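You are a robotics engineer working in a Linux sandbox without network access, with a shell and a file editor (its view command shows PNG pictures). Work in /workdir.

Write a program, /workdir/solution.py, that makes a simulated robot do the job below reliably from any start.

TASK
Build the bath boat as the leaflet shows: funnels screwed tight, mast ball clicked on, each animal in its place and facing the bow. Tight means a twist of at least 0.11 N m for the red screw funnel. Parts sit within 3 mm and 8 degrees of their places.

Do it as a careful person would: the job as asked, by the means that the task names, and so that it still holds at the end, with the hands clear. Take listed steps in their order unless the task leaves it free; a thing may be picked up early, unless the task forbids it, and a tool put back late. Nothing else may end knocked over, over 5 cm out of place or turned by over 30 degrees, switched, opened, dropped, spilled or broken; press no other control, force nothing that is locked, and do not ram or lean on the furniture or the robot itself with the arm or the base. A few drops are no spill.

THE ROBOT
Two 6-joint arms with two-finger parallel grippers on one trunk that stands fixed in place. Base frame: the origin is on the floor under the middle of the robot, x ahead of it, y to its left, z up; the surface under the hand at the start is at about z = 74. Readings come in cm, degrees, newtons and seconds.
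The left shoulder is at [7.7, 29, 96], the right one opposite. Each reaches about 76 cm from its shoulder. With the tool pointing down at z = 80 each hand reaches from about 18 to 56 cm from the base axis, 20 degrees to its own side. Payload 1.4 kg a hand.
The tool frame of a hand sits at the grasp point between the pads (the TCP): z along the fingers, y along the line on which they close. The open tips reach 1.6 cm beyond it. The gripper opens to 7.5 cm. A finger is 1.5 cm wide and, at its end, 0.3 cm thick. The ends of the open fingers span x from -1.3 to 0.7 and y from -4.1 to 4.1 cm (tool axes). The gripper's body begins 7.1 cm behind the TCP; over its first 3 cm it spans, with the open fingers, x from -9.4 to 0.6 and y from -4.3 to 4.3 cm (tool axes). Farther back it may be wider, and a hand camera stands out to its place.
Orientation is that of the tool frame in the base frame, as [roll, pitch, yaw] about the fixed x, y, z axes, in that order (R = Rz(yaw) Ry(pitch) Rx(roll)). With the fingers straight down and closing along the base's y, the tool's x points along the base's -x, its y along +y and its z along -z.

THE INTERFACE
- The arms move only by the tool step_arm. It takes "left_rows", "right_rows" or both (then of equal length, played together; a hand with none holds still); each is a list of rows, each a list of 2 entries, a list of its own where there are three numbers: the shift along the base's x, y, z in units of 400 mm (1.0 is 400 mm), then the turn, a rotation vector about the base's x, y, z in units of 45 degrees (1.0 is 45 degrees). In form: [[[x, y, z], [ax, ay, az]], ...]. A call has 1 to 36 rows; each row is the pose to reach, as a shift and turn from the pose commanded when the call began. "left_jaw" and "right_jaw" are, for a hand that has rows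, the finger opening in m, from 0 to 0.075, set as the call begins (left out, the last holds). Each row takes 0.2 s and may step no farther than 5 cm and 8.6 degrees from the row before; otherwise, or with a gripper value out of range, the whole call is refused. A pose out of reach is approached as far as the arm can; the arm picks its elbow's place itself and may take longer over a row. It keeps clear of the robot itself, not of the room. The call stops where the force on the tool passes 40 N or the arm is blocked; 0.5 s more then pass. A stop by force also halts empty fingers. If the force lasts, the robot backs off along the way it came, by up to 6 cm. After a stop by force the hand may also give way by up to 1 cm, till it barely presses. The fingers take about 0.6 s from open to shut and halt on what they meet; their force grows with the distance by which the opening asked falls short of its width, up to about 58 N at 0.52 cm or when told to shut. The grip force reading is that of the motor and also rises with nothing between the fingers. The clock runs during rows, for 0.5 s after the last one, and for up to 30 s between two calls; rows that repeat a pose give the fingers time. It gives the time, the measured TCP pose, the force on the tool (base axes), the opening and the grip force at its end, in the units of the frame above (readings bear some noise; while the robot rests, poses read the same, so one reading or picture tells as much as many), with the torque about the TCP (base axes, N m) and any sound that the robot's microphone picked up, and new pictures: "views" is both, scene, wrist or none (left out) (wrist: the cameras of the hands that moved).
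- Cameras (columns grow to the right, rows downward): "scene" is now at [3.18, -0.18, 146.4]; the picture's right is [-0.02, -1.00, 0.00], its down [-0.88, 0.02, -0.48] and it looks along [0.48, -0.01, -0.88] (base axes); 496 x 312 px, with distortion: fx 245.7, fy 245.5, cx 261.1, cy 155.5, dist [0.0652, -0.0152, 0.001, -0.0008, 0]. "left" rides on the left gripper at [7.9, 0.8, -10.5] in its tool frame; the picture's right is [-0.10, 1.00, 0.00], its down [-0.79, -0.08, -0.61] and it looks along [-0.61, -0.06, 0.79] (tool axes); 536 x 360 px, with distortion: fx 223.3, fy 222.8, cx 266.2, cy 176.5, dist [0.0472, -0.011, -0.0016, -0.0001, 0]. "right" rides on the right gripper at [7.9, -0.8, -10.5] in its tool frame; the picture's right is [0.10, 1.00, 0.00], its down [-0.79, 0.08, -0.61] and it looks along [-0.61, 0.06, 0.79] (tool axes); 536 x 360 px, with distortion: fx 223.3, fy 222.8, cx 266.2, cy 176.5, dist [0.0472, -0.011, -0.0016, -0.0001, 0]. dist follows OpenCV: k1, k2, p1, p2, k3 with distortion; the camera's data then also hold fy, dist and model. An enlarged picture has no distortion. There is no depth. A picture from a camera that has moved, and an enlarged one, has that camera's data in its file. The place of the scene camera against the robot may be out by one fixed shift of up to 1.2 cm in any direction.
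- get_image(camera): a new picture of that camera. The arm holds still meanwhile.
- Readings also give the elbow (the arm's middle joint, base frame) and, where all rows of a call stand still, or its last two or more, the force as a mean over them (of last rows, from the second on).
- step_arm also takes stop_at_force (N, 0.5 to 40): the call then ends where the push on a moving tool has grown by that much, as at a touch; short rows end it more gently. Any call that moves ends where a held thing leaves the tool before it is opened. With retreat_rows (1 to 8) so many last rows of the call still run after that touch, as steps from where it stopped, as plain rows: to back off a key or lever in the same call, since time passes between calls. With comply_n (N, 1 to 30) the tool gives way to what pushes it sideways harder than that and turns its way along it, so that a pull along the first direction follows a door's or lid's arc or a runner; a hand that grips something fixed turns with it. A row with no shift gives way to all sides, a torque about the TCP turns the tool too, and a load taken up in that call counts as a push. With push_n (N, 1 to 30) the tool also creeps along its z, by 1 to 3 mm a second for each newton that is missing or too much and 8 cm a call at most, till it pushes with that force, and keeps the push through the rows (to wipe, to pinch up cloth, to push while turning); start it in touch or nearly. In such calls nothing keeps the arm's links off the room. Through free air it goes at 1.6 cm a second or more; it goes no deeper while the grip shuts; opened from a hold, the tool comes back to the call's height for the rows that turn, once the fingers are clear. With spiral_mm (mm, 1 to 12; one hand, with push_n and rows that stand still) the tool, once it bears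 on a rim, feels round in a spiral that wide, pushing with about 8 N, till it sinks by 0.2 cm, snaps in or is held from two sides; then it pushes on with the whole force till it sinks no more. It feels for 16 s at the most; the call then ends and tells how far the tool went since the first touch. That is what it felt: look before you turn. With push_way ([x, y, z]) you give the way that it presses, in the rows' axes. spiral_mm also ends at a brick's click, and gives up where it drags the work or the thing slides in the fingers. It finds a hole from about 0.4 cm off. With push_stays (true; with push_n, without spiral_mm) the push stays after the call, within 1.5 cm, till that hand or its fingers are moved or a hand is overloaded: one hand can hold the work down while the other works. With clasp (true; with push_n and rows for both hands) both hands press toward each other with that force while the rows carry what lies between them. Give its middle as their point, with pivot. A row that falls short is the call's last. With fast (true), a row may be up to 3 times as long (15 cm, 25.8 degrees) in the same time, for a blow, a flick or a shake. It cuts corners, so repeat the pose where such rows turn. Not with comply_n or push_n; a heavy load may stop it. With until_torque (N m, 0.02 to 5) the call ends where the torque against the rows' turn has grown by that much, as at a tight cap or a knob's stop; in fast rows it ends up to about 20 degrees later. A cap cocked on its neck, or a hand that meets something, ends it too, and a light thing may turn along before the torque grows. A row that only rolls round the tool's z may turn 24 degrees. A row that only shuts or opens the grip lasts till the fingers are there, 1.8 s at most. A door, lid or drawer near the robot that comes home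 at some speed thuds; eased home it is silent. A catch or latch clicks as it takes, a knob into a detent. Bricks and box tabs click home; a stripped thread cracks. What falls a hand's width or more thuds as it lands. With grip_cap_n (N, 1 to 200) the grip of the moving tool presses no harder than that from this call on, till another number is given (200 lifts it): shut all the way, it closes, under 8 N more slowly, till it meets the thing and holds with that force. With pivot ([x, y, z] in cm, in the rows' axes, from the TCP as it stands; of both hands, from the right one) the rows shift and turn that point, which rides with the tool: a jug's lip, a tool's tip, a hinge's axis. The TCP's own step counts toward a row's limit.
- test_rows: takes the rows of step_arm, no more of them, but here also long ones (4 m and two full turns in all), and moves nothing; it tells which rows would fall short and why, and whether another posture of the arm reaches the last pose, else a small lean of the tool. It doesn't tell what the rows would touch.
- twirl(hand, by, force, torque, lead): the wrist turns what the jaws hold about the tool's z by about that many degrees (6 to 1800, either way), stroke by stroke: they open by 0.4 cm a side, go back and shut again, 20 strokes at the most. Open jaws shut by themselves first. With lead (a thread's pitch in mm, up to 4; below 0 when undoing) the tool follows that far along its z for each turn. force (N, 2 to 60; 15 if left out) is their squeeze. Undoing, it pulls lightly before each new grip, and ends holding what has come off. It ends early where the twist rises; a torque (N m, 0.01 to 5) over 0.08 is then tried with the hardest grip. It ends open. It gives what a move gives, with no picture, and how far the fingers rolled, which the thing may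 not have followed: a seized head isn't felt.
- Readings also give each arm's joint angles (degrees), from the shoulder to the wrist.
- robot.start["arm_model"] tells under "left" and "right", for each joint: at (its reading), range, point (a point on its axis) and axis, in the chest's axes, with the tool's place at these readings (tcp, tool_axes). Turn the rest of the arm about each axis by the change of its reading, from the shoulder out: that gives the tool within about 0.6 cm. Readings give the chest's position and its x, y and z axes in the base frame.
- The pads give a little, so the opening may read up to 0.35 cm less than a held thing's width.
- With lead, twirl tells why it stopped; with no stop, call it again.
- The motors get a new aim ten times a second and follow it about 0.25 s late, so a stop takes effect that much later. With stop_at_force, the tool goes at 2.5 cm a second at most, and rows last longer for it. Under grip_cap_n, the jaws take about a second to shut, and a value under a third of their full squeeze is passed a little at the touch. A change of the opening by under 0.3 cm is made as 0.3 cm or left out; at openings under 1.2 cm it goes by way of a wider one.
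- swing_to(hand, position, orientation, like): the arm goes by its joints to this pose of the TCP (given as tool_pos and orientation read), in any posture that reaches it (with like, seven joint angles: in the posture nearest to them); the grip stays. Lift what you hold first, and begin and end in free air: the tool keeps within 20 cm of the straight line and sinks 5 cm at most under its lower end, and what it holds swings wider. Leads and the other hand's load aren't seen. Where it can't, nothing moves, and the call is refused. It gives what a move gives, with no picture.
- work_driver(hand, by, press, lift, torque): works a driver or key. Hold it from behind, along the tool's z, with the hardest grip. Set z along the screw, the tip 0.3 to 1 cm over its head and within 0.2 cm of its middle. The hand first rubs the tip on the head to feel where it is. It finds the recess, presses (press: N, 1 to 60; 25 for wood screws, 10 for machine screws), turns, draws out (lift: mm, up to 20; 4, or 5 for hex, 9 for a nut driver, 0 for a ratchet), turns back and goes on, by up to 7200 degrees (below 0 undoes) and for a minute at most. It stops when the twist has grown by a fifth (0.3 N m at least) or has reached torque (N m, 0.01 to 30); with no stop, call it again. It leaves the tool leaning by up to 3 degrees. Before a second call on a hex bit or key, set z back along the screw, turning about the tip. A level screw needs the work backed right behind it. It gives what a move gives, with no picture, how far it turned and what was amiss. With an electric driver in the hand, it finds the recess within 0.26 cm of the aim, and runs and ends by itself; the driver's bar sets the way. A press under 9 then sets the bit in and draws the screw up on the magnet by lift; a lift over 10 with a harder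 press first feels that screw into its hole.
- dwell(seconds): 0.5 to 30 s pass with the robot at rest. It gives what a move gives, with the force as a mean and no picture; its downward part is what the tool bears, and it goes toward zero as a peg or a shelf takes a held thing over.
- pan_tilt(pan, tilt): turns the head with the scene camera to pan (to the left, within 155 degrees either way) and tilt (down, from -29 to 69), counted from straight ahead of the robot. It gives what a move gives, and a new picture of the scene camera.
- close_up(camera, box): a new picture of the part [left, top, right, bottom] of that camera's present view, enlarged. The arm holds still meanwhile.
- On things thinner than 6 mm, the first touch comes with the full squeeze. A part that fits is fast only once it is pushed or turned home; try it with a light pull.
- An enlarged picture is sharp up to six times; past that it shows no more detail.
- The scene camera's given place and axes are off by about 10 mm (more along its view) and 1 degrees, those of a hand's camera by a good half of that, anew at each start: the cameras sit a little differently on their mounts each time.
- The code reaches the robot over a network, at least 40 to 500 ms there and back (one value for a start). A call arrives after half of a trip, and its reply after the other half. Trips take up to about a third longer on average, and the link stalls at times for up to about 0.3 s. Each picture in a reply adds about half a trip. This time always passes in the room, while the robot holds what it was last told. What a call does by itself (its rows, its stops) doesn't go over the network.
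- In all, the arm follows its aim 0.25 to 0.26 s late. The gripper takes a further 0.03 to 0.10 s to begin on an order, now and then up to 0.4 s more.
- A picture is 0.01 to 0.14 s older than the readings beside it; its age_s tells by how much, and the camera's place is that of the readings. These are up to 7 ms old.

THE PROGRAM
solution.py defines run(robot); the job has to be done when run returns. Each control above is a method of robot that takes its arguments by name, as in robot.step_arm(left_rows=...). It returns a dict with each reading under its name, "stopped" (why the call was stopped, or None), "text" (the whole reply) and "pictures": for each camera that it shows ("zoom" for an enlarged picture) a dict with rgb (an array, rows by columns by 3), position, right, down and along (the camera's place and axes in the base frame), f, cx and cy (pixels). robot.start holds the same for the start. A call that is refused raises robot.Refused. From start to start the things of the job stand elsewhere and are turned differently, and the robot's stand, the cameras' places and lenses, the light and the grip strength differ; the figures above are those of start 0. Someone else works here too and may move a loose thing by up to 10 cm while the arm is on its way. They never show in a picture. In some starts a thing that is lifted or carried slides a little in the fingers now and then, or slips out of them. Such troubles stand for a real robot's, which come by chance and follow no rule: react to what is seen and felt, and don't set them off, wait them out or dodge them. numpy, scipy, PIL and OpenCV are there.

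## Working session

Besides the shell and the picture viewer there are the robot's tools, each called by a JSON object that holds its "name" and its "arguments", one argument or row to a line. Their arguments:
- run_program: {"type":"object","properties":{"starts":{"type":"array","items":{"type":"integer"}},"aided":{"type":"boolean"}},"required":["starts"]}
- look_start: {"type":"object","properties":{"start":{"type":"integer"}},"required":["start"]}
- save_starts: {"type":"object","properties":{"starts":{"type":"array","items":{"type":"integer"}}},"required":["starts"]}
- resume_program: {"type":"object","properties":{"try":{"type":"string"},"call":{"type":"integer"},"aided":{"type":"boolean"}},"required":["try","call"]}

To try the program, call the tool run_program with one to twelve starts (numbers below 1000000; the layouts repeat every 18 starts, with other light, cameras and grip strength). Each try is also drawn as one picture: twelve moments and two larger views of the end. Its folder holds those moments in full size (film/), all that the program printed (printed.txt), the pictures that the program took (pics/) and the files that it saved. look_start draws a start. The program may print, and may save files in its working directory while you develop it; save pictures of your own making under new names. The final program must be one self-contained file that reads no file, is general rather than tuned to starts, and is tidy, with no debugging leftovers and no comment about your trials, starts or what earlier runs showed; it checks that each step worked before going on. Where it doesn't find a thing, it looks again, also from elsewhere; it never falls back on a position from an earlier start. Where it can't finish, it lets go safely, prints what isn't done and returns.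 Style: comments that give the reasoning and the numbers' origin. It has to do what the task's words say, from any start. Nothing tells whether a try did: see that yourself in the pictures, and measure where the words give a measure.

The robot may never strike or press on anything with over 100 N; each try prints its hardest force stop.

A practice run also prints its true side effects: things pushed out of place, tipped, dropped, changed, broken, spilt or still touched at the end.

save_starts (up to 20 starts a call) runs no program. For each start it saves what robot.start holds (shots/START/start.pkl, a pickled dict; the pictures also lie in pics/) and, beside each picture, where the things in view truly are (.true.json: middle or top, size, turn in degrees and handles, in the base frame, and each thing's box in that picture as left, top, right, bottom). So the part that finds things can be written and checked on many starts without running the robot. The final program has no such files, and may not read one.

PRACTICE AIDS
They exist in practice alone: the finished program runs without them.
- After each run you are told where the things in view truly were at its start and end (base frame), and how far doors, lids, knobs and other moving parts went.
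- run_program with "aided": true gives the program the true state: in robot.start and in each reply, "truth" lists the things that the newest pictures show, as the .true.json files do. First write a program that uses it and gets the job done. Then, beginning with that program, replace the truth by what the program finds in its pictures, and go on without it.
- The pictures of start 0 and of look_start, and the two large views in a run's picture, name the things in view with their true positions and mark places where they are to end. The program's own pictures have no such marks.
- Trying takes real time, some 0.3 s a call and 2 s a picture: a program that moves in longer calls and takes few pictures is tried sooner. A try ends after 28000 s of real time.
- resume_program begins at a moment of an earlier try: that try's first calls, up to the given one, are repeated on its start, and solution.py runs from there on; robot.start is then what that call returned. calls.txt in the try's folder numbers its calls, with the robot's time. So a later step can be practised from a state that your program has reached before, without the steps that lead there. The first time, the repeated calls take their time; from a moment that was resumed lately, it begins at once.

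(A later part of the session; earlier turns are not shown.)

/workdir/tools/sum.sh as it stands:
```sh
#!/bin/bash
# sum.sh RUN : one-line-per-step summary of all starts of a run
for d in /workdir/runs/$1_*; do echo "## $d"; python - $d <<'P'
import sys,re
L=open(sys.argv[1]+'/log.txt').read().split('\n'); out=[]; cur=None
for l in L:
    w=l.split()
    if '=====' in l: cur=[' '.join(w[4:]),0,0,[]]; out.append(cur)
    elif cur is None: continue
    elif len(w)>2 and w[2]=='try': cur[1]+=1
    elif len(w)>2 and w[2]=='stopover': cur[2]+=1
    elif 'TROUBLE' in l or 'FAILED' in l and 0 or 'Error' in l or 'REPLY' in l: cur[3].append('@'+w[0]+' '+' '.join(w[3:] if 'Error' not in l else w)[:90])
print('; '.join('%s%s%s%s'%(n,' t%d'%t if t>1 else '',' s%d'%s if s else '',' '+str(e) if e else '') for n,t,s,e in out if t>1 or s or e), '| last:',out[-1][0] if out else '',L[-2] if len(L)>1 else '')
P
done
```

```bash
cd /workdir && tools/sum.sh 035 | cut -c1-700
```

```text
## /workdir/runs/035_start115
ballast t3; funnel s1; buoy s1; pennant s1 ['@947 something has been moved']; ball t2 ['@1074 heard: snap']; lion body s1; giraffe head s1; fox head t2 | last: end 1425 2478 end, real 2386 s
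## /workdir/runs/035_start169
ballast t5; funnel s1; buoy s1 ["@916 the buoy isn't where it was"]; pennant s1 ['@995 something has been moved', "@1010 the fingers don't get round the pennant", '@1018 the pennant is out of reach', '@1025 the pennant is out of reach']; ball t6 ['@1160 heard: snap']; giraffe body t2; lion body s1; giraffe head s1; lion head t2 | last: end 1515 2549 end, real 2456 s
## /workdir/runs/035_start187
ballast t3; roof t6; funnel s1 | last: funnel 1263 1932 end, real 1778 s
## /workdir/runs/035_start50
ballast t6; cabin s1; funnel t13 s1 ["@483 the funnel doesn't find its place"]; mast t2; pennant t3; ball t2 ['@1070 the fingers missed the ball', '@1115 heard: snap']; giraffe body t2; lion body t2; fox body t2; lion head s1; fox head t4 s1 ['@1401 the fox head is out of reach', '@1407 the fox head is out of reach'] | last: end 1527 2570 end, real 2579 s
## /workdir/runs/035_start58
hull s1 ["@182 the hull isn't where it was put"]; ballast t7 s1; ball t2 ['@1092 heard: snap']; lion body t2 s2; fox body s1; fox head s1 | last: end 1509 2462 end, real 2478 s
## /workdir/runs/035_start62
ballast t14 s1 ["@234 the boat isn't where it was", "@248 the boat isn't where it was", "@300 the ballast doesn't find its place"]; deck t14 ["@453 the deck doesn't find its place"]; ball t2 ['@1181 heard: snap']; lion body s1; lion head s1; fox head t2 | last: end 1549 2959 end, real 2761 s
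## /workdir/runs/035_start63
cabin t2; funnel s1; funnel s1; buoy s1; ball s1 ['@1058 heard: snap']; lion body t4 s1; giraffe head s1 ["@1255 the giraffe head isn't in the fingers", "@1274 the giraffe head isn't in the fingers"]; lion head s1 | last: end 1500 2603 end, real 2503 s
## /workdir/runs/035_start64
hull s1 ["@173 the fingers don't get round the hull"]; ballast t7 s1 ['@285 the ballast has shifted too far in the fingers']; cabin ['@425 something has been moved', '@445 the left arm stopped short (stopped in row 7 (left hand): the held thing left the tool; th']; mast t2; pennant s1; ball ['@1152 heard: snap']; lion body t2 s1; fox body t3; lion head t6 | last: end 1505 2608 end, real 2575 s
## /workdir/runs/035_start65
ball ['@941 heard: snap']; lion body t2 s1; lion head s1; fox head s1 | last: end 1305 2248 end, real 2304 s
## /workdir/runs/035_start66
hull s1; ballast t7; ball t2 ['@1040 heard: snap']; lion body t2 s1; giraffe head s1; lion head s1 | last: end 1409 2427 end, real 2381 s
## /workdir/runs/035_start67
deck ["@257 the deck isn't where it was"]; funnel ["@398 the fingers don't get round the funnel"]; funnel ['@605 the boat has been moved']; ball ['@998 heard: snap']; lion body s1; lion head s1 | last: end 1331 2260 end, real 2264 s
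## /workdir/runs/035_start97
funnel s1; buoy s1 ["@913 the buoy isn't where it was"]; pennant s1 ['@1000 something has been moved']; ball ['@1115 heard: snap']; lion body s1; fox body t2; giraffe head t2 s1; fox head t2 | last: end 1490 2546 end, real 2456 s
```

```bash
cd /workdir && cat tools/at.sh tools/sum.sh && ls runs/035_start187 | head -30 && wc -l src/*.py
```

```text
#!/bin/bash
# at.sh RUN_startK FROM TO : log lines between two call numbers
awk -v a=$2 -v b=$3 '$1+0>=a && $1+0<=b' /workdir/runs/$1/log.txt | grep -v "${4:- load \| attempt \|CHECKP\|survey \[\]  MISSING \[\]}" | sed "s/ drift .*//; s/ \+/ /g; s/'//g" | cut -c1-150
#!/bin/bash
# sum.sh RUN : one-line-per-step summary of all starts of a run
for d in /workdir/runs/$1_*; do echo "## $d"; python - $d <<'P'
import sys,re
L=open(sys.argv[1]+'/log.txt').read().split('\n'); out=[]; cur=None
for l in L:
    w=l.split()
    if '=====' in l: cur=[' '.join(w[4:]),0,0,[]]; out.append(cur)
    elif cur is None: continue
    elif len(w)>2 and w[2]=='try': cur[1]+=1
    elif len(w)>2 and w[2]=='stopover': cur[2]+=1
    elif 'TROUBLE' in l or 'FAILED' in l and 0 or 'Error' in l or 'REPLY' in l: cur[3].append('@'+w[0]+' '+' '.join(w[3:] if 'Error' not in l else w)[:90])
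print('; '.join('%s%s%s%s'%(n,' t%d'%t if t>1 else '',' s%d'%s if s else '',' '+str(e) if e else '') for n,t,s,e in out if t>1 or s or e), '| last:',out[-1][0] if out else '',L[-2] if len(L)>1 else '')
P
done
calls.txt
ck01.pkl
ck02.pkl
ck03.pkl
ck04.pkl
ck05.pkl
ck06.pkl
ck07.pkl
ck08.pkl
film
film.png
fits
log.txt
pics
printed.txt
snaps.pkl
solution.py
   124 src/10_geom.py
   113 src/20_mesh.py
   183 src/25_shapes.py
    89 src/30_linkage.py
   165 src/35_parts.py
   360 src/40_vision.py
   247 src/42_eyes.py
   224 src/45_arm.py
   132 src/50_room.py
   220 src/55_bench.py
   233 src/60_planner.py
   228 src/65_watch.py
   106 src/67_search.py
   336 src/70_handling.py
   226 src/80_job.py
     8 src/90_run.py
    38 src/base0.py
   115 src/dev.py
   118 src/dev_models.py
    21 src/kin0.py
    20 src/x_body.py
    64 src/x_cal.py
    21 src/x_cam.py
    68 src/x_far.py
    29 src/x_job.py
    22 src/x_meet.py
    39 src/x_pos.py
     2 src/x_setup.py
    16 src/x_str.py
    15 src/x_tiles.py
  3582 total
```

```bash
cd /workdir && grep -n "=====" runs/035_start187/log.txt; cat runs/035_start187/printed.txt | tail -20
```

```text
1:   0    0 ===== 0 setup
15: 131  138 ===== 1 hull
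27: 164  218 ===== 2 wheel
50: 218  296 ===== 3 ballast
73: 269  363 ===== 4 deck
94: 315  433 ===== 5 cabin
114: 357  507 ===== 6 roof
202: 438  611 ===== 7 funnel
255: 628  990 ===== 8 funnel
FAILED ['funnel'] a funnel doesn't get tight
```

```bash
cd /workdir && cat src/70_handling.py
```

```text
# --------------------------------------------------------------------------
# Picking and placing
# --------------------------------------------------------------------------

PITCH = 0.2          # of the funnels' thread (cm), from how far they sink with each turn
THREAD = 1.2         # and its length
TIGHT = 0.2          # N m: nearly twice what is asked, since the twist is read only roughly
ROLL_FRICTION = 0.08  # what the wrist's torque reads while it turns freely


class Handler(Seeker):
    def over(self, part, hand):
        """By how much the hand must rise for its fingertips to be level with the part's top."""
        return max(part.points()[:, 2].max() - apply(hand, (0, 0, 1.6))[2], 0) + 0.3

    def grasp(self, part, later):
        """Shuts on the part with the arm and the grip that suit what comes later.
        Gives the arm, and the hand's pose in the part's axes."""
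        kind = part.kind
        for attempt in range(4):
            cost, arm, turn, k = self.best_grip(part, later)
            if cost == np.inf:
                raise Trouble(f'the {part.name} is out of reach')
            planned = part.T @ kind.turns[turn] @ kind.approaches[k]
            self.make_way(arm)
            self.go(arm, lifted(arm, arm.posture(planned), min(self.over(part, planned), 7) + 2.5))
            arm.set_jaws(kind.widths[k] + 2 * SPARE)
            arm.stroke(arm.modelled(arm.target))
            self.refind(arm, part)
            goal = part.T @ kind.turns[turn] @ kind.approaches[k]
            change = difference(goal, planned)
            if (length(change[:3]) < 1.5 and length(change[3:]) < 0.25 * (1 + attempt)
                    and self.pick_costs(arm, part, part.T)[turn, k] < np.inf):
                break
            if self.best_grip(part, {arm: later[arm]})[0] < cost + 2:
                later = {arm: later[arm]}
        else:
            raise Trouble(f"the {part.name} doesn't keep still")
        self.come_down(arm, part, goal)
        miss = inverse(goal) @ arm.hand.T
        arm.set_jaws(0, 6, grip_cap_n=kind.squeeze)
        trace('grip', part, arm, cost, 'tilt', 180 - lean_of(goal), 'miss', miss[:3, 3], 'width', kind.widths[k], arm.opening,
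              np.degrees(arm.q).round())
        if arm.opening < 0.6 * kind.widths[k] - 0.1:
            arm.set_jaws(kind.widths[k] + 2 * SPARE)
            arm.shunned.append(arm.q)
            raise Trouble(f'the fingers missed the {part.name}')
        # The pads centre the part between them and square it up; the rest of the miss stays.
        stays = pose(miss[:3, 3] * (1, 0, 1), rotation(rotation_vector(miss[:3, :3]) * (0, 1, 0)))
        return arm, kind.grips[k] @ stays

    def come_down(self, arm, part, goal):
        """With the elbow nearly straight a stroke may miss by millimetres; the next one allows for that."""
        q, aim = arm.posture(goal), goal
        arm.stroke(arm.modelled(lifted(arm, q, self.over(part, goal) + 0.5)))
        arm.slide(arm.modelled(lifted(arm, q, 0.6)))
        for _ in range(3):
            arm.stroke(aim, free=False)
            miss = (goal - arm.hand.T)[:3, 3]
            trace('come down', part, miss)
            if length(miss) < 0.3:
                break
            aim = shifted(aim, np.clip(0.6 * miss, -0.3, 0.3))
        arm.settle()
        if length(miss) > 0.75:
            arm.shunned.append(q)
            raise Trouble(f"the fingers don't get round the {part.name}")

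    def leave(self, arm, part):
        arm.slide(arm.modelled(lifted(arm, arm.target, min(self.over(part, arm.hand.T), 7) + 1.5)))

    def pick(self, part, later):
        arm, grip = self.grasp(part, later)
        part.parent, part.local, arm.held = arm.hand, inverse(grip), part
        arm.free_bias, arm.load_width, arm.taken_at, arm.fumbles = arm.bias.copy(), arm.opening, arm.q, 0
        arm.load_doubt, arm.load_support = grip_doubt(part, (0.15, 0.06, 0.15), (1.5, 2, 3)), 0.0
        arm.slide(arm.modelled(lifted(arm, arm.target, 3)))
        self.check_load(arm)
        return arm

    def let_go(self, arm, seat):
        """Opens just enough, and leaves straight upward."""
        part, arm.bias = arm.held, arm.free_bias
        arm.settle()
        arm.set_jaws(arm.opening + 0.2 + 2 * RELEASE)
        part.attach(seat.support)
        part.local = raised(part.local, -max(misfit(part, seat)[0][2], 0) if seat.fall else 0)
        arm.held = None
        self.leave(arm, part)

    def tow_plan(self):
        """A better site to which the boat can slide freely, one of the parts that the posts
        run through as a handle, and what that handle's grips cost on the way."""
        hull, start = self.hull, self.hull.local
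        handles = [part for part in self.parts if part.done and part.name in ('hull', 'deck', 'cabin', 'roof')]
        for site in self.building_sites()[:150:3]:
            way = np.array([between(start, site, share) for share in np.linspace(0, 1, 30)])
            room = self.standing_room(hull, way)[0]
            if awkwardness(site) < awkwardness(start) - 0.5 and room.min() > min(room[0], 1) - 0.2:
                later = {handle: dict.fromkeys(self.free_arms(), 0) for handle in handles}
                for hull.local, handle, arm in itertools.product(way[14::15], handles, self.free_arms()):
                    later[handle][arm] += self.pick_costs(arm, handle, handle.T)
                hull.local = start
                costs = {handle: self.best_grip(handle, later[handle])[0] for handle in handles}
                handle = min(costs, key=costs.get)
                if costs[handle] < np.inf:
                    return site, handle, later[handle]

    def tow(self, site, handle, later):
        hull = self.hull
        arm, _ = self.grasp(handle, later)
        start, hold = hull.local, inverse(hull.local) @ arm.hand.T
        self.site, self.boat_moved = site, True
        try:
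            arm.follow([arm.posture(between(start, site, share) @ hold) for share in np.linspace(0, 1, 36)[1:]])
        finally:
            hull.local = levelled(arm.hand.T @ inverse(hold))
            arm.settle()
            arm.set_jaws(arm.opening + 2 * SPARE)
        trace('tow', handle, arm, start, site, hull.local)
        self.leave(arm, handle)

    def trim(self, pennant):
        """Under the ball the pennant can't be lifted any more. The fingers turn it
        by closing on its flag where that ought to be, 20 degrees at a time."""
        seat, opening = self.seat(pennant), 4.0

        def pinches():
            turn = misfit(pennant, seat)[2]
            return seat.T @ upright(0, 0, 0, turn - np.clip(turn, -20, 20)) @ np.array(
                [row[0] for row in grips((-2.9, 0, 2.3), 0, (0, 180), (0.6,))])

        costs = [posture_costs(arm, pinches(), opening, self.obstacles(arm, pennant), 0) for arm in self.arms]
        number, k = np.unravel_index(np.argmin(costs), np.shape(costs))
        arm = self.arms[number]
        if np.min(costs) == np.inf:
            raise Trouble("the pennant's flag is out of reach")
        self.make_way(arm)
        self.go(arm, lifted(arm, arm.posture(pinches()[k]), 4))
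        arm.set_jaws(opening)
        arm.stroke(arm.modelled(arm.target))
        self.refind(arm, pennant)
        self.come_down(arm, pennant, pinches()[k])
        arm.set_jaws(0.25, 6)
        pennant.local = pennant.local @ upright(0, 0, 0, -np.clip(misfit(pennant, seat)[2], -20, 20))
        arm.set_jaws(opening)
        self.leave(arm, pennant)

    def draw_near(self, buoy):
        """A buoy that lies beyond a grip's reach is drawn closer with the shut fingertips, which
        bear on its near side with 3 N."""

        def choice(arms):
            costs = np.array([self.hook_costs(arm, buoy) for arm in arms])
            if costs.min() == np.inf:
                raise Trouble('the buoy is out of reach')
            number, *k = np.unravel_index(costs.argmin(), costs.shape)
            return arms[number], tuple(k)

        arm, k = choice(self.free_arms())
        self.make_way(arm)
        self.go(arm, lifted(arm, arm.posture(hooks(buoy, 0)[k]), 3.5))
        arm.set_jaws(5)
        arm.stroke(arm.modelled(arm.target))
        self.refind(arm, buoy)
        _, k = choice([arm])
        way = [hooks(buoy, drawn)[k] for drawn in np.linspace(0, DRAW, 21)]
        arm.set_jaws(0, 6, grip_cap_n=10)
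        self.come_down(arm, buoy, way[0])
        arm.bear([1, 2, 3])
        arm.follow([arm.posture(T) for T in way[1:]], force=3)
        buoy.local = shifted(buoy.local, (way[-1] - way[0])[:3, 3])
        trace('drawn', buoy, arm, k, buoy.T)
        self.leave(arm, buoy)

    def place(self, arm, seat):
        part = arm.held
        costs = self.place_costs(arm, part, seat).ravel()
        if costs.min() == np.inf:
            raise Trouble(f"the {part.name} can't be put in place as it is held")
        part.local = part.local @ inverse(part.kind.turns[costs.argmin()])   # a turn that leaves it as it is

        def goal(height, aside=(0, 0), yaw=0):
            """The hand's pose with the part that far over its seat."""
            if seat.support is None:
                return raised(seat.T, height) @ inverse(part.local)
            return seat.T @ upright(*aside, height, yaw) @ inverse(part.local)

        self.make_way(arm)
        if seat.support is not None:
            self.check_boat()
        self.go(arm, lifted(arm, arm.posture(goal(seat.entry + 1)), 2))
        arm.stroke(goal(seat.entry + 1), tip=apply(part.T, seat.point))
        if seat.support is not None or part.kind.rests:
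            ends = [arm.posture(goal(0, yaw=-angle)) for angle in range(0, SWEEP * (part.name == 'funnel') + 1, 30)]
            self.post_observer(arm, part, apply(raised(seat.T, seat.entry), seat.point),
                               ends[:1] + [lifted(arm, q, max(9, seat.entry + 3)) for q in ends])
        if seat.support is None:
            self.check_load(arm)
            arm.stroke(goal(0.7))
            arm.slide(goal(-0.3), 0.3)
        else:
            part.support, part.home = seat.support, seat.local
            self.hover(arm, seat, goal)
            {'funnel': self.screw, 'ball': self.click}.get(part.name, self.insert)(arm, seat, goal)
        self.let_go(arm, seat)
        if part.done:   # felt to be tight, or heard to click
            part.local = part.home
        else:
            self.confirm(arm, part, seat)
        if self.observer is not None:
            self.park(self.observer)

    def hover(self, arm, seat, goal):
        """Brings the held part to rest just over its seat."""
        for attempt in range(4):
            shift, lean, turn = self.measure(arm, seat)
            if attempt and length(shift[:2]) < 0.15 and lean < 2 and abs(turn) < 2:
                break
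            if self.place_costs(arm, arm.held, seat).ravel()[0] == np.inf and (lean > 6 or abs(turn) > 6):
                raise Trouble(f'the {arm.held.name} has shifted too far in the fingers')
            arm.stroke(goal(seat.entry + 0.7), tip=apply(arm.held.T, seat.point))

    def enter(self, arm, seat, goal, entered):
        """Comes down, with 2 N at most, till the part has entered. A miss leaves it resting on
        the rim, where it is measured to aim better. Gives the aim that worked."""
        part, aside = arm.held, np.zeros(2)
        for attempt in range(12):
            # The cameras may be half a millimetre out, so later tries feel round their aim.
            probe = 0.03 * math.sqrt(max(attempt - 2, 0)) * np.array([math.cos(2.4 * attempt), math.sin(2.4 * attempt)])
            arm.stroke(goal(seat.entry - 0.6, aside + probe), free=False, tip=apply(part.T, seat.point))
            trace('try', part, attempt, *misfit(part, seat), 'entry', seat.entry, 'aside', aside, probe)
            shift = self.measure(arm, seat)[0]
            if entered(shift):
                return aside + probe
            aside -= np.clip(0.3 * (shift[:2] - probe), -0.1, 0.1)
        arm.fumbles += 1
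        arm.shunned.append(arm.q)
        raise Trouble(f"the {part.name} doesn't find its place")

    def insert(self, arm, seat, goal):
        def entered(shift):
            return shift[2] < seat.entry - 0.28 and length(shift[:2]) < 0.4

        def down(shift):
            return shift[2] < seat.fall + 0.2

        for attempt in range(4):
            if not entered(misfit(arm.held, seat)[0]):
                aside = self.enter(arm, seat, goal, entered)
                if not (seat.fall and down(misfit(arm.held, seat)[0])):
                    arm.slide(goal(seat.fall or -0.4, aside), 0.4)
            else:   # it binds on the way, so it is drawn back a little and set straight
                arm.stroke(goal(seat.fall - 0.2 - 0.2 * attempt), free=False)
            trace('down', arm.held, *misfit(arm.held, seat))
            if down(misfit(arm.held, seat)[0]) or down(self.measure(arm, seat)[0]):
                return
        raise Trouble(f"the {arm.held.name} doesn't go down")

    def click(self, arm, seat, goal):
        """Presses the ball on, harder and harder till it is heard to take."""
        self.enter(arm, seat, goal, lambda shift: shift[2] < seat.entry - 0.4 and length(shift[:2]) < 0.2)
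        arm.settle()
        arm.set_jaws(0, 3, grip_cap_n=FULL_SQUEEZE)
        for force in range(4, 33, 4):
            reply = arm.bear([force - 2, force, force])
            trace('press', force, *misfit(arm.held, seat), np.degrees(arm.q - arm.target).round(1))
            heard = 'snap' in reply['text'] or 'click' in reply['text']
            if heard:
                break
        arm.bear(np.linspace(force, 0, 5))
        arm.held.done = heard or self.measure(arm, seat)[0][2] < 0.15
        if not arm.held.done:
            arm.fumbles += 1
            raise Trouble("the ball doesn't click on")

    def funnel_height(self, arm, seat, guess):
        """How far the funnel on its post has still to go."""
        part, grip = arm.held, arm.held.local
        part.parent, part.local = seat.support, raised(seat.local, guess)
        try:
            self.locate(arm, part, spread((0.03, 0.03, 0.06), (0.5, 0.5, 0.01)))
            return misfit(part, seat)[0][2]
        except Trouble:
            return guess
        finally:
            part.parent, part.local = arm.hand, grip

    def screw(self, arm, seat, goal):
        """Runs the funnel down in half turns of the hand, then tightens it. Once it is on the
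        thread, the hand never rises with it: the boat would come along."""
        part, height = arm.held, THREAD
        self.enter(arm, seat, goal, lambda shift: length(shift[:2]) < 0.08)

        def turn(angles, **options):
            """Gives whether the hand got there."""
            try:
                arm.follow([arm.posture(goal(height + PITCH * angle / 360, yaw=angle)) for angle in angles], **options)
            except Stopped:
                return False
            return True

        def tighten():
            """The boat would turn along at 0.13 N m; 10 N from above hold it for three times that."""
            arm.bear([3, 6, 10])
            twists = [0, 0]
            for angle in range(-3, -90, -3):
                if min(twists[-2:]) > TIGHT or not turn([angle + 1.5, angle], force=10):
                    break
                twists.append(arm.twist - ROLL_FRICTION)
                trace('tighten', angle, arm.twist, np.degrees(arm.q - arm.target).round(1))
            arm.settle()
            arm.bear([6, 3, 0])
            return min(twists[-2:]) > TIGHT

        home = False
        for _ in range(24):
            yaw = yaw_of(arm.hand.T)
            if home and height < 0.25:
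                part.done = tighten()
                if part.done:
                    return
            else:   # slowly near the end, since the stop comes a quarter of a second late
                home = not turn(np.linspace(0, -SWEEP, 24 if height > 0.3 else 46)[1:], force=1.5, until_torque=0.06)
            angle = wrapped(yaw_of(arm.hand.T) - yaw + 90) - 90
            height = self.funnel_height(arm, seat, height + PITCH * angle / 360)
            trace('turn', angle, 'twist', arm.twist, 'height', height)
            arm.settle()
            arm.set_jaws(arm.load_width + 2 * SPARE)
            turn(np.linspace(angle, 0, 24))
            with contextlib.suppress(Stopped):
                arm.stroke(goal(height))
            arm.settle()
            arm.set_jaws(0, 6, grip_cap_n=40 if home else 12)
        self.let_go(arm, seat)
        raise Failure("a funnel doesn't get tight")
```

```bash
cd /workdir && sed -n '202,420p' runs/035_start187/log.txt | sed "s/ drift .*//; s/ \+/ /g; s/'//g" | cut -c1-170
```

```text
 438 611 ===== 7 funnel
 444 621 refind funnel 0.78 [0.03 0.05 0. ] [ 0. -0. 0.] 0.01
 447 628 come down funnel [ 0.04 0.15 -0.17]
 448 630 grip funnel left 0.84 tilt 10.01 miss [ 0.05 -0.13 -0.18] width 2.40 2.41 [12. 62. 43. 68. -1. -6.]
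 451 632 load funnel 0.95 [-0.09 0.06 -0.03] [-0.9 -0.2 -0.1]
 454 641 observer right -4.36 [ 4. 15. 87. 43. -52. -50.]
 460 650 load funnel 0.93 [ 0.02 -0.01 -0.01] [0.2 0.3 0.2]
 460 650 measure funnel [-0.58 0.18 2.26] 0.27 0.00 [0.94, 0.78, 0.81]
 465 653 load funnel 0.94 [ 0. -0. -0.01] [-0. -0.1 -0.1]
 465 653 measure funnel [-0.03 0.09 2.23] 0.29 0.00 [0.94, 0.70, 0.81]
 466 657 try funnel 0 [0.03 0. 1.17] 0.29 0.00 entry 1.40 aside [0. 0.] [0. 0.]
 470 657 load funnel 0.91 [-0.01 0.01 -0.01] [-0.2 -0.5 -0.1]
 470 657 measure funnel [0.01 0.01 1.23] 0.36 0.00 [0.92, 0.67, 0.80]
 476 669 locate funnel [-4.8 0. 12.02] y0.0 l0.3 0.82 hull 0.64 [33.56 -3.08 74. ] y-90.0 l0.0
 476 669 turn -180.25 twist 0.08 height 1.12
 487 692 locate funnel [-4.8 0. 11.92] y0.0 l0.4 0.84 hull 0.60 [33.55 -3.04 74. ] y-90.1 l0.0
 487 692 turn -180.20 twist 0.06 height 1.02
 498 715 locate funnel [-4.81 0.01 11.83] y0.0 l0.3 0.86 hull 0.61 [33.53 -3.03 74. ] y-90.0 l0.0
 498 715 turn -180.14 twist 0.03 height 0.93
 509 738 locate funnel [-4.8 0. 11.74] y0.0 l0.4 0.84 hull 0.61 [33.55 -3.02 74. ] y-90.1 l0.0
 509 738 turn -180.46 twist 0.04 height 0.84
 520 762 locate funnel [-4.81 0.01 11.64] y0.0 l0.3 0.85 hull 0.61 [33.49 -2.99 74. ] y-90.2 l0.0
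 520 762 turn -180.16 twist 0.07 height 0.74
 531 785 locate funnel [-4.8 -0.01 11.54] y0.0 l0.4 0.80 hull 0.60 [33.47 -2.9 74. ] y-90.1 l0.0
 531 785 turn -180.19 twist 0.06 height 0.64
 542 807 locate funnel [-4.81 0. 11.46] y0.0 l0.3 0.84 hull 0.60 [33.4 -2.89 74. ] y-90.0 l0.0
 542 807 turn -179.98 twist 0.05 height 0.56
 553 830 locate funnel [-4.82 0.01 11.34] y0.0 l0.4 0.82 hull 0.68 [33.34 -2.87 74. ] y-90.1 l0.0
 553 830 turn -180.29 twist 0.08 height 0.44
 564 852 locate funnel [-4.82 0.01 11.25] y0.0 l0.3 0.81 hull 0.77 [33.35 -2.81 74. ] y-90.1 l0.0
 564 852 turn -180.08 twist 0.09 height 0.35
 575 875 locate funnel [-4.81 0. 11.16] y0.0 l0.3 0.78 hull 0.73 [33.35 -2.78 74. ] y-90.2 l0.0
 575 875 turn -180.21 twist 0.04 height 0.26
 586 906 locate funnel [-4.81 0.01 11.06] y0.0 l0.3 0.80 hull 0.75 [33.29 -2.68 74. ] y-90.2 l0.0
 586 906 turn -180.41 twist 0.06 height 0.16
 597 936 locate funnel [-4.81 0.01 10.96] y0.0 l0.3 0.74 hull 0.77 [33.26 -2.61 74. ] y-90.6 l0.0
 597 936 turn -179.89 twist 0.09 height 0.06
 603 952 STOPPED stopped in row 5 (left hand): the torque grew by the amount asked; the commanded pose is now the measured one
 607 952 locate funnel [-4.8 -0.02 10.95] y0.0 l0.4 0.91 hull 0.55 [33.29 -2.47 74. ] y-90.2 l0.0
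 607 952 turn -16.85 twist -0.04 height 0.05
 613 967 tighten -3 0.12 [ 0. -0.1 0.3 0. -0.2 -0.7]
 614 968 tighten -6 0.23 [-0.1 -0.1 0.3 0.1 -0.2 -1. ]
 615 969 tighten -9 0.22 [ 0.1 0.1 0.1 0.3 -0.2 -1.1]
 616 970 tighten -12 0.22 [-0.1 0.1 0.1 0.4 -0.2 -1.3]
 617 971 tighten -15 0.19 [ 0.1 0.2 0.1 0.2 -0.3 -0.8]
 618 972 tighten -18 0.19 [ 0.1 0. 0.3 0.1 -0.2 -0.9]
 619 973 tighten -21 0.11 [ 0.1 0.1 0.2 0.1 -0.1 -0.5]
 620 974 tighten -24 0.07 [ 0.1 0.3 0. 0.2 -0. -0.4]
 621 975 tighten -27 0.31 [ 0.2 0.2 0. 0.4 0.1 -1.3]
 622 976 tighten -30 0.28 [ 0.1 0.3 -0. 0.5 -0. -1.9]
 623 978 tighten -33 0.40 [ 0.1 0.3 -0. 0.5 -0. -2.1]
 624 979 tighten -36 0.45 [ 0.2 0.3 0. 0.5 0.1 -2.3]
 628 990 CHECKPOINT 8 call 628
 628 990 ===== 8 funnel
 633 999 refind funnel 0.80 [-0.01 -0.17 -0. ] [-0. -0. -0.] 0.01
 636 1006 come down funnel [ 0.15 0.11 -0. ]
 637 1008 grip funnel left 2.30 tilt 45.01 miss [ 0.08 -0.15 -0.09] width 2.40 2.32 [-21. 67. 48. 24. -4. -8.]
 640 1010 load funnel 0.91 [-0.03 0. 0.02] [-0. 1.2 0. ]
 640 1010 stopover funnel [37.54 39. 74. ] y0.0 l0.0 inf 2.02
 642 1020 observer right -5.11 [ 45. 65. 24. 64. -55. -61.]
 649 1029 load funnel 0.92 [ 0.01 0.01 -0.02] [-0.2 -0.3 0.2]
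 657 1038 confirm funnel [ 0.17 -0.01 0. ] 0.00 0.00 0.94
 663 1053 refind funnel 0.78 [-0.24 -0.25 0. ] [ 0. -0. 0.] 0.01
 666 1060 come down funnel [0.07 0.01 0. ]
 667 1062 grip funnel left 0.81 tilt 0.01 miss [0.07 0.01 0. ] width 2.40 2.32 [15. 38. 90. 55. -1. -6.]
 670 1064 load funnel 0.86 [-0.05 0.01 -0.03] [-0.2 -0.1 -0.5]
 673 1072 observer right -3.74 [ 17. 34. 46. 78. -47. -64.]
 679 1082 load funnel 0.91 [ 0.02 -0. -0. ] [0.1 0.2 0.6]
 679 1082 measure funnel [ 0.12 -0.09 2.15] 0.56 0.00 [0.90, 0.87, 0.75]
 684 1086 load funnel 0.93 [ 0.01 0. -0.01] [ 0. -0. 0.5]
 684 1086 measure funnel [0.03 0.04 2.07] 0.24 0.00 [0.93, 0.87, 0.76]
 685 1090 try funnel 0 [-0.01 0.05 1.21] 0.01 0.00 entry 1.40 aside [0. 0.] [0. 0.]
 689 1090 load funnel 0.88 [-0.02 0. -0.01] [ 0.1 -0.5 -0. ]
 689 1090 measure funnel [-0. 0.01 1.26] 0.30 0.00 [0.90, 0.78, 0.77]
 695 1102 locate funnel [-10.19 0.01 11.98] y0.0 l0.5 0.86 hull 0.33 [32.91 -2.21 74. ] y-94.1 l0.0
 695 1102 turn -180.51 twist 0.05 height 1.08
 706 1125 locate funnel [-10.19 0.03 11.85] y0.0 l0.5 0.76 hull 0.39 [33.36 -2.21 74. ] y-91.9 l0.0
 706 1125 turn -180.30 twist 0.04 height 0.95
 717 1148 locate funnel [-10.19 0.02 11.88] y0.0 l0.9 0.68 hull 0.28 [33.33 -2.11 74. ] y-93.1 l0.0
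 717 1148 turn -179.82 twist 0.07 height 0.98
 728 1171 locate funnel [-10.21 0.02 11.79] y0.0 l0.8 0.68 hull 0.39 [33.67 -1.99 74. ] y-93.8 l0.0
 728 1171 turn -180.44 twist 0.09 height 0.89
 739 1195 locate funnel [-10.25 -0.02 11.67] y0.0 l1.0 0.67 hull 0.42 [33.82 -1.54 74. ] y-95.9 l0.0
 739 1195 turn -180.29 twist 0.11 height 0.77
 750 1218 locate funnel [-10.23 0.03 11.59] y0.0 l1.1 0.62 hull 0.38 [33.9 -1.19 74. ] y-97.6 l0.0
 750 1218 turn -179.89 twist 0.11 height 0.69
 761 1242 locate funnel [-10.21 0.02 11.5 ] y0.0 l0.7 0.59 hull 0.37 [34.02 -0.65 74. ] y-99.3 l0.0
 761 1242 turn -180.39 twist 0.09 height 0.60
 772 1266 locate funnel [-10.21 0.01 11.37] y0.0 l0.6 0.57 hull 0.35 [34.18 -0.19 74. ] y-101.5 l0.0
 772 1266 turn -180.22 twist 0.11 height 0.47
 783 1289 locate funnel [-10.22 0.01 11.24] y0.0 l0.7 0.54 hull 0.37 [34.29 0.37 74. ] y-103.9 l0.0
 783 1289 turn -179.98 twist 0.04 height 0.34
 794 1313 locate funnel [-10.21 0.01 11.13] y0.0 l0.5 0.54 hull 0.42 [34.47 0.96 74. ] y-105.7 l0.0
 794 1313 turn -179.89 twist 0.07 height 0.23
 805 1345 locate funnel [-10.22 -0. 11. ] y0.0 l0.7 0.52 hull 0.46 [34.68 1.85 74. ] y-108.9 l0.0
 805 1345 turn -179.99 twist 0.09 height 0.10
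 816 1378 locate funnel [-10.21 0.01 10.87] y0.0 l0.6 0.54 hull 0.41 [34.87 2.56 74. ] y-111.8 l0.0
 816 1378 turn -179.96 twist 0.11 height -0.03
 822 1393 STOPPED stopped in row 3 (left hand): the torque grew by the amount asked; the commanded pose is now the measured one
 826 1393 locate funnel [-10.2 -0.01 10.88] y0.0 l0.1 0.28 hull 0.59 [35.08 3.24 73.99] y-112.2 l0.0
 826 1393 turn -7.72 twist -0.04 height -0.02
 832 1408 tighten -3 0.08 [ 0. 1.7 1.6 -1.5 -1.8 -0.3]
 833 1409 tighten -6 0.09 [ 0.1 1.5 1.7 -1.6 -1.4 -0.4]
 834 1410 tighten -9 0.06 [ 0.1 1.7 1.4 -1.4 -1.4 -0.4]
 835 1412 tighten -12 0.07 [ 0.1 1.7 1.5 -1.5 -1.4 -0.5]
 836 1412 tighten -15 0.09 [ 0. 1.6 1.6 -1.6 -1.4 -0.5]
 837 1414 tighten -18 0.11 [ 0.1 1.4 1.8 -2.1 -1.3 -0.5]
 838 1415 tighten -21 0.07 [ 0.1 1.6 1.5 -1.9 -1.4 -0.4]
 839 1416 tighten -24 0.06 [ 0.1 1.5 1.8 -2.2 -1.3 -0.6]
 840 1417 tighten -27 0.10 [ 0. 1.7 1.4 -1.9 -1.4 -0.3]
 841 1418 tighten -30 0.10 [ 0.1 1.5 1.7 -2.4 -1.3 -0.5]
 842 1419 tighten -33 0.05 [ 0.1 1.8 1.2 -2.1 -1.2 -0.3]
 843 1420 tighten -36 0.10 [ 0.2 1.6 1.5 -2.4 -1.1 -0.2]
 844 1421 tighten -39 0.10 [ 0.2 1.4 1.7 -2.8 -1. -0.4]
 845 1422 tighten -42 0.09 [ 0.2 1.5 1.5 -2.6 -1.1 -0.5]
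 846 1424 tighten -45 0.09 [ 0.2 1.4 1.8 -2.9 -0.8 0. ]
 847 1425 tighten -48 0.07 [ 0.1 1.2 2. -3.1 -0.9 -0.2]
 848 1426 tighten -51 0.03 [ 0.1 1.4 1.8 -3.1 -1. -0.1]
 849 1427 tighten -54 0.07 [ 0.1 1.5 1.8 -3.4 -0.8 0. ]
 850 1428 tighten -57 0.07 [ 0.1 1.5 1.9 -3.5 -0.7 -0.1]
 851 1429 tighten -60 0.08 [ 0.2 1.4 2. -3.7 -0.6 -0. ]
 852 1430 tighten -63 0.07 [ 0.1 1.5 2. -3.6 -0.7 -0. ]
 853 1431 tighten -66 0.04 [ 0.1 1.4 2.1 -3.7 -0.6 -0.1]
 854 1432 tighten -69 0.10 [ 0.1 1.4 2.1 -3.8 -0.7 -0.1]
 855 1433 tighten -72 0.04 [ 0.2 1.5 2. -3.7 -0.6 0. ]
 856 1434 tighten -75 0.07 [ 0.2 1.5 1.9 -3.7 -0.6 -0.1]
 857 1435 tighten -78 0.05 [ 0.3 1.7 1.8 -3.5 -0.5 -0.1]
 858 1436 tighten -81 0.06 [ 0.2 1.7 1.9 -3.7 -0.8 -0. ]
 859 1438 tighten -84 0.04 [ 0.4 1.8 1.9 -3.7 -0.5 -0. ]
 860 1439 tighten -87 0.11 [ 0.4 1.9 1.7 -3.5 -0.6 0.2]
 865 1440 locate funnel [-10.19 -0.03 10.95] y0.0 l0.5 0.39 hull 0.44 [34.8 3.3 74. ] y-110.4 l0.0
 865 1440 turn -87.08 twist -0.04 height 0.05
 871 1455 tighten -3 0.07 [ 0. 2.5 1.7 -1.4 -1.8 -0.7]
 872 1456 tighten -6 0.03 [ 0.1 2.1 1.9 -2.2 -1.8 -0.7]
 873 1457 tighten -9 0.02 [ 0.1 2.4 1.7 -2.1 -1.7 -0.5]
 874 1458 tighten -12 0.02 [ 0.1 2.3 1.9 -2.4 -1.8 -0.3]
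 875 1459 tighten -15 0.06 [-0.1 2.5 1.7 -2.5 -1.7 -0.4]
 876 1460 tighten -18 0.04 [-0.1 2.4 1.7 -2.5 -1.6 -0.5]
 877 1462 tighten -21 0.06 [-0.2 2.3 1.7 -2.6 -1.5 -0.4]
 878 1462 tighten -24 0.05 [-0.1 2. 2.2 -2.8 -1.4 -0.1]
 879 1464 tighten -27 0.06 [-0. 2.1 2.3 -3.1 -1.4 -0.3]
 880 1465 tighten -30 0.11 [ 0.1 2.4 1.7 -3.1 -1.4 -0.2]
 881 1466 tighten -33 0.08 [-0.2 2.2 1.8 -3.2 -1.4 -0.3]
 882 1467 tighten -36 0.09 [-0.1 2.5 1.5 -3.3 -1.3 -0.2]
 883 1468 tighten -39 0.07 [-0.1 2.4 1.5 -3.2 -1. -0.4]
 884 1469 tighten -42 0.08 [-0.1 2.3 1.7 -3.3 -0.9 -0.2]
 885 1470 tighten -45 0.05 [-0.1 2.2 1.6 -3.3 -1. -0.2]
 886 1471 tighten -48 0.05 [ 0.1 2. 1.3 -3.4 -0.9 -0.3]
 887 1472 tighten -51 0.03 [ 0.1 1.9 1.3 -3.1 -0.7 -0.1]
 888 1473 tighten -54 0.06 [-0.2 1.8 1.7 -3.3 -0.7 -0.4]
 889 1474 tighten -57 0.00 [-0.1 1.9 1.7 -3.3 -0.5 -0.2]
 890 1475 tighten -60 0.05 [-0.1 1.8 1.9 -3.3 -0.4 -0.3]
 891 1476 tighten -63 0.05 [-0.1 1.7 2. -3.4 -0.4 -0.2]
 892 1478 tighten -66 0.04 [-0.1 1.8 1.9 -3.3 -0.1 -0.1]
 893 1479 tighten -69 0.08 [-0. 2. 1.9 -3.2 -0.1 -0.1]
 894 1480 tighten -72 0.06 [-0.2 2. 1.8 -3.5 0. -0.2]
 895 1481 tighten -75 0.02 [-0.2 2. 1.9 -3.7 0. -0.2]
 896 1482 tighten -78 0.05 [-0.1 2.1 1.8 -3.5 0.3 -0.2]
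 897 1483 tighten -81 0.06 [-0.1 2.1 1.6 -3.5 0.3 -0.1]
 898 1484 tighten -84 0.06 [-0.1 2.2 1.8 -3.4 0.3 -0.1]
 899 1485 tighten -87 0.06 [-0.1 2.3 1.7 -3.4 0.4 -0.1]
 904 1487 locate funnel [-10.19 -0.02 10.95] y-0.0 l0.6 0.26 hull 0.39 [34.09 2.63 74. ] y-111.3 l0.0
 904 1487 turn -87.02 twist -0.05 height 0.05
 910 1502 tighten -3 0.09 [ 0.1 2.4 1.9 -1.8 -1.6 -0.4]
 911 1503 tighten -6 0.08 [ 0.1 2.3 1.8 -2.2 -1.6 -0.4]
 912 1504 tighten -9 0.05 [ 0.1 2.3 1.9 -2.2 -1.5 -0.3]
 913 1505 tighten -12 0.03 [ 0.1 2.1 1.9 -2.3 -1.6 -0.6]
 914 1506 tighten -15 0.09 [-0. 2.4 1.6 -2.4 -1.5 -0.3]
 915 1507 tighten -18 0.05 [-0.1 2.3 1.8 -2.3 -1.4 -0.4]
 916 1508 tighten -21 0.07 [-0.2 2.4 1.8 -2.5 -1.5 -0.4]
 917 1509 tighten -24 0.05 [-0.2 2.5 1.7 -2.5 -1.5 -0.4]
 918 1510 tighten -27 0.04 [ 0. 2.5 1.8 -2.9 -1.3 -0.6]
 919 1511 tighten -30 0.05 [-0.2 2.3 2. -3.1 -1.3 -0.5]
 920 1512 tighten -33 0.03 [ 0.1 2.5 1.7 -3.1 -1.2 -0.2]
 921 1514 tighten -36 0.05 [ 0.1 2.4 1.8 -3.5 -1.1 -0.2]
 922 1514 tighten -39 0.08 [-0. 2.6 1.6 -3.2 -1. -0.4]
 923 1516 tighten -42 0.04 [-0.1 2.6 1.4 -3.2 -0.9 -0.5]
 924 1517 tighten -45 0.07 [-0.1 2.4 1.5 -3.3 -0.9 -0.3]
 925 1518 tighten -48 0.05 [-0.2 2.2 1.8 -3.4 -0.8 -0.3]
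 926 1519 tighten -51 0.03 [-0.2 2. 1.9 -3.6 -0.9 -0.5]
 927 1520 tighten -54 0.06 [-0.2 1.9 2. -3.5 -0.8 -0.5]
 928 1521 tighten -57 0.04 [-0.1 1.9 2.1 -3.5 -0.6 -0.3]
 929 1522 tighten -60 0.07 [-0.2 1.9 2.1 -3.6 -0.4 -0.2]
 930 1523 tighten -63 0.00 [-0.1 1.8 2.2 -3.7 -0.2 -0.4]
 931 1524 tighten -66 0.05 [-0.3 1.9 2.1 -3.6 -0.2 -0.5]
 932 1525 tighten -69 0.05 [-0.1 1.8 2.2 -3.7 -0.1 -0.3]
 933 1526 tighten -72 0.05 [ 0. 1.8 2.3 -3.8 0.1 -0.2]
 934 1527 tighten -75 0.04 [-0. 1.8 2.2 -3.7 0.1 -0.1]
 935 1528 tighten -78 0.07 [-0.1 1.8 2.1 -3.7 0.1 0.1]
 936 1530 tighten -81 0.06 [-0. 1.9 2. -3.6 0.2 -0.3]
 937 1531 tighten -84 0.04 [-0.2 2.1 1.7 -3.4 0.2 -0.4]
 938 1532 tighten -87 0.04 [-0.1 2.3 1.6 -3.3 0.2 -0.2]
 943 1533 turn -87.02 twist -0.03 height 0.01
 949 1548 tighten -3 0.09 [ 0.1 2.2 1.9 -1.3 -1.6 -0.1]
 950 1549 tighten -6 0.09 [ 0.2 2.3 1.7 -1.8 -1.6 -0.4]
 951 1550 tighten -9 0.09 [ 0.3 2. 2.2 -1.9 -1.6 -0.1]
 952 1551 tighten -12 0.07 [ 0.3 2.4 1.7 -2.2 -1.6 -0. ]
 953 1552 tighten -15 0.05 [-0.1 2.7 1.1 -1.9 -1.6 -0.3]
 954 1553 tighten -18 0.05 [-0.1 2.7 1.3 -2.1 -1.5 -0.3]
 955 1554 tighten -21 0.09 [-0.1 2.6 1.4 -2.3 -1.5 -0.2]
 956 1555 tighten -24 0.08 [-0.2 2.6 1.5 -2.3 -1.5 -0.3]
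 957 1556 tighten -27 0.00 [-0.1 2.7 1.3 -2.6 -1.3 -0.2]
 958 1557 tighten -30 0.06 [-0.1 2.4 1.7 -2.9 -1.3 -0.2]
 959 1558 tighten -33 0.04 [-0.2 2.6 1.3 -2.8 -1.4 -0.2]
 960 1560 tighten -36 0.02 [-0.2 2.7 1.2 -2.9 -1.2 -0.5]
 961 1561 tighten -39 0.03 [-0.2 2.6 1.3 -2.9 -1.1 -0.4]
 962 1562 tighten -42 0.06 [-0.1 2.6 1.4 -3. -1.1 -0.3]
 963 1563 tighten -45 0.01 [-0. 2.5 1.4 -3.1 -1. -0.1]
 964 1564 tighten -48 0.01 [-0.1 2.3 1.2 -3. -0.9 -0.2]
 965 1565 tighten -51 -0.03 [ 0.1 2.1 1.4 -3.3 -0.9 0.3]
 966 1566 tighten -54 0.06 [ 0.2 2. 1.4 -3.1 -0.6 0.2]
 967 1567 tighten -57 0.03 [-0. 1.9 1.6 -3.3 -0.6 0. ]
 968 1568 tighten -60 0.06 [-0.2 2. 1.7 -3.2 -0.6 -0.2]
 969 1569 tighten -63 0.07 [-0. 2.3 1.3 -3. -0.5 0. ]
 970 1570 tighten -66 0.08 [-0.1 2.2 1.3 -3.2 -0.3 -0.2]
 971 1571 tighten -69 0.06 [-0.2 2.4 1.2 -3.1 -0.2 -0.2]
 972 1572 tighten -72 0.05 [-0.2 2.4 1.2 -3.1 -0.1 -0.1]
 973 1574 tighten -75 0.06 [-0. 2.4 1.2 -3.2 0.1 -0.1]
 974 1575 tighten -78 0.07 [ 0. 2.4 1.2 -3.1 0.1 -0.1]
```

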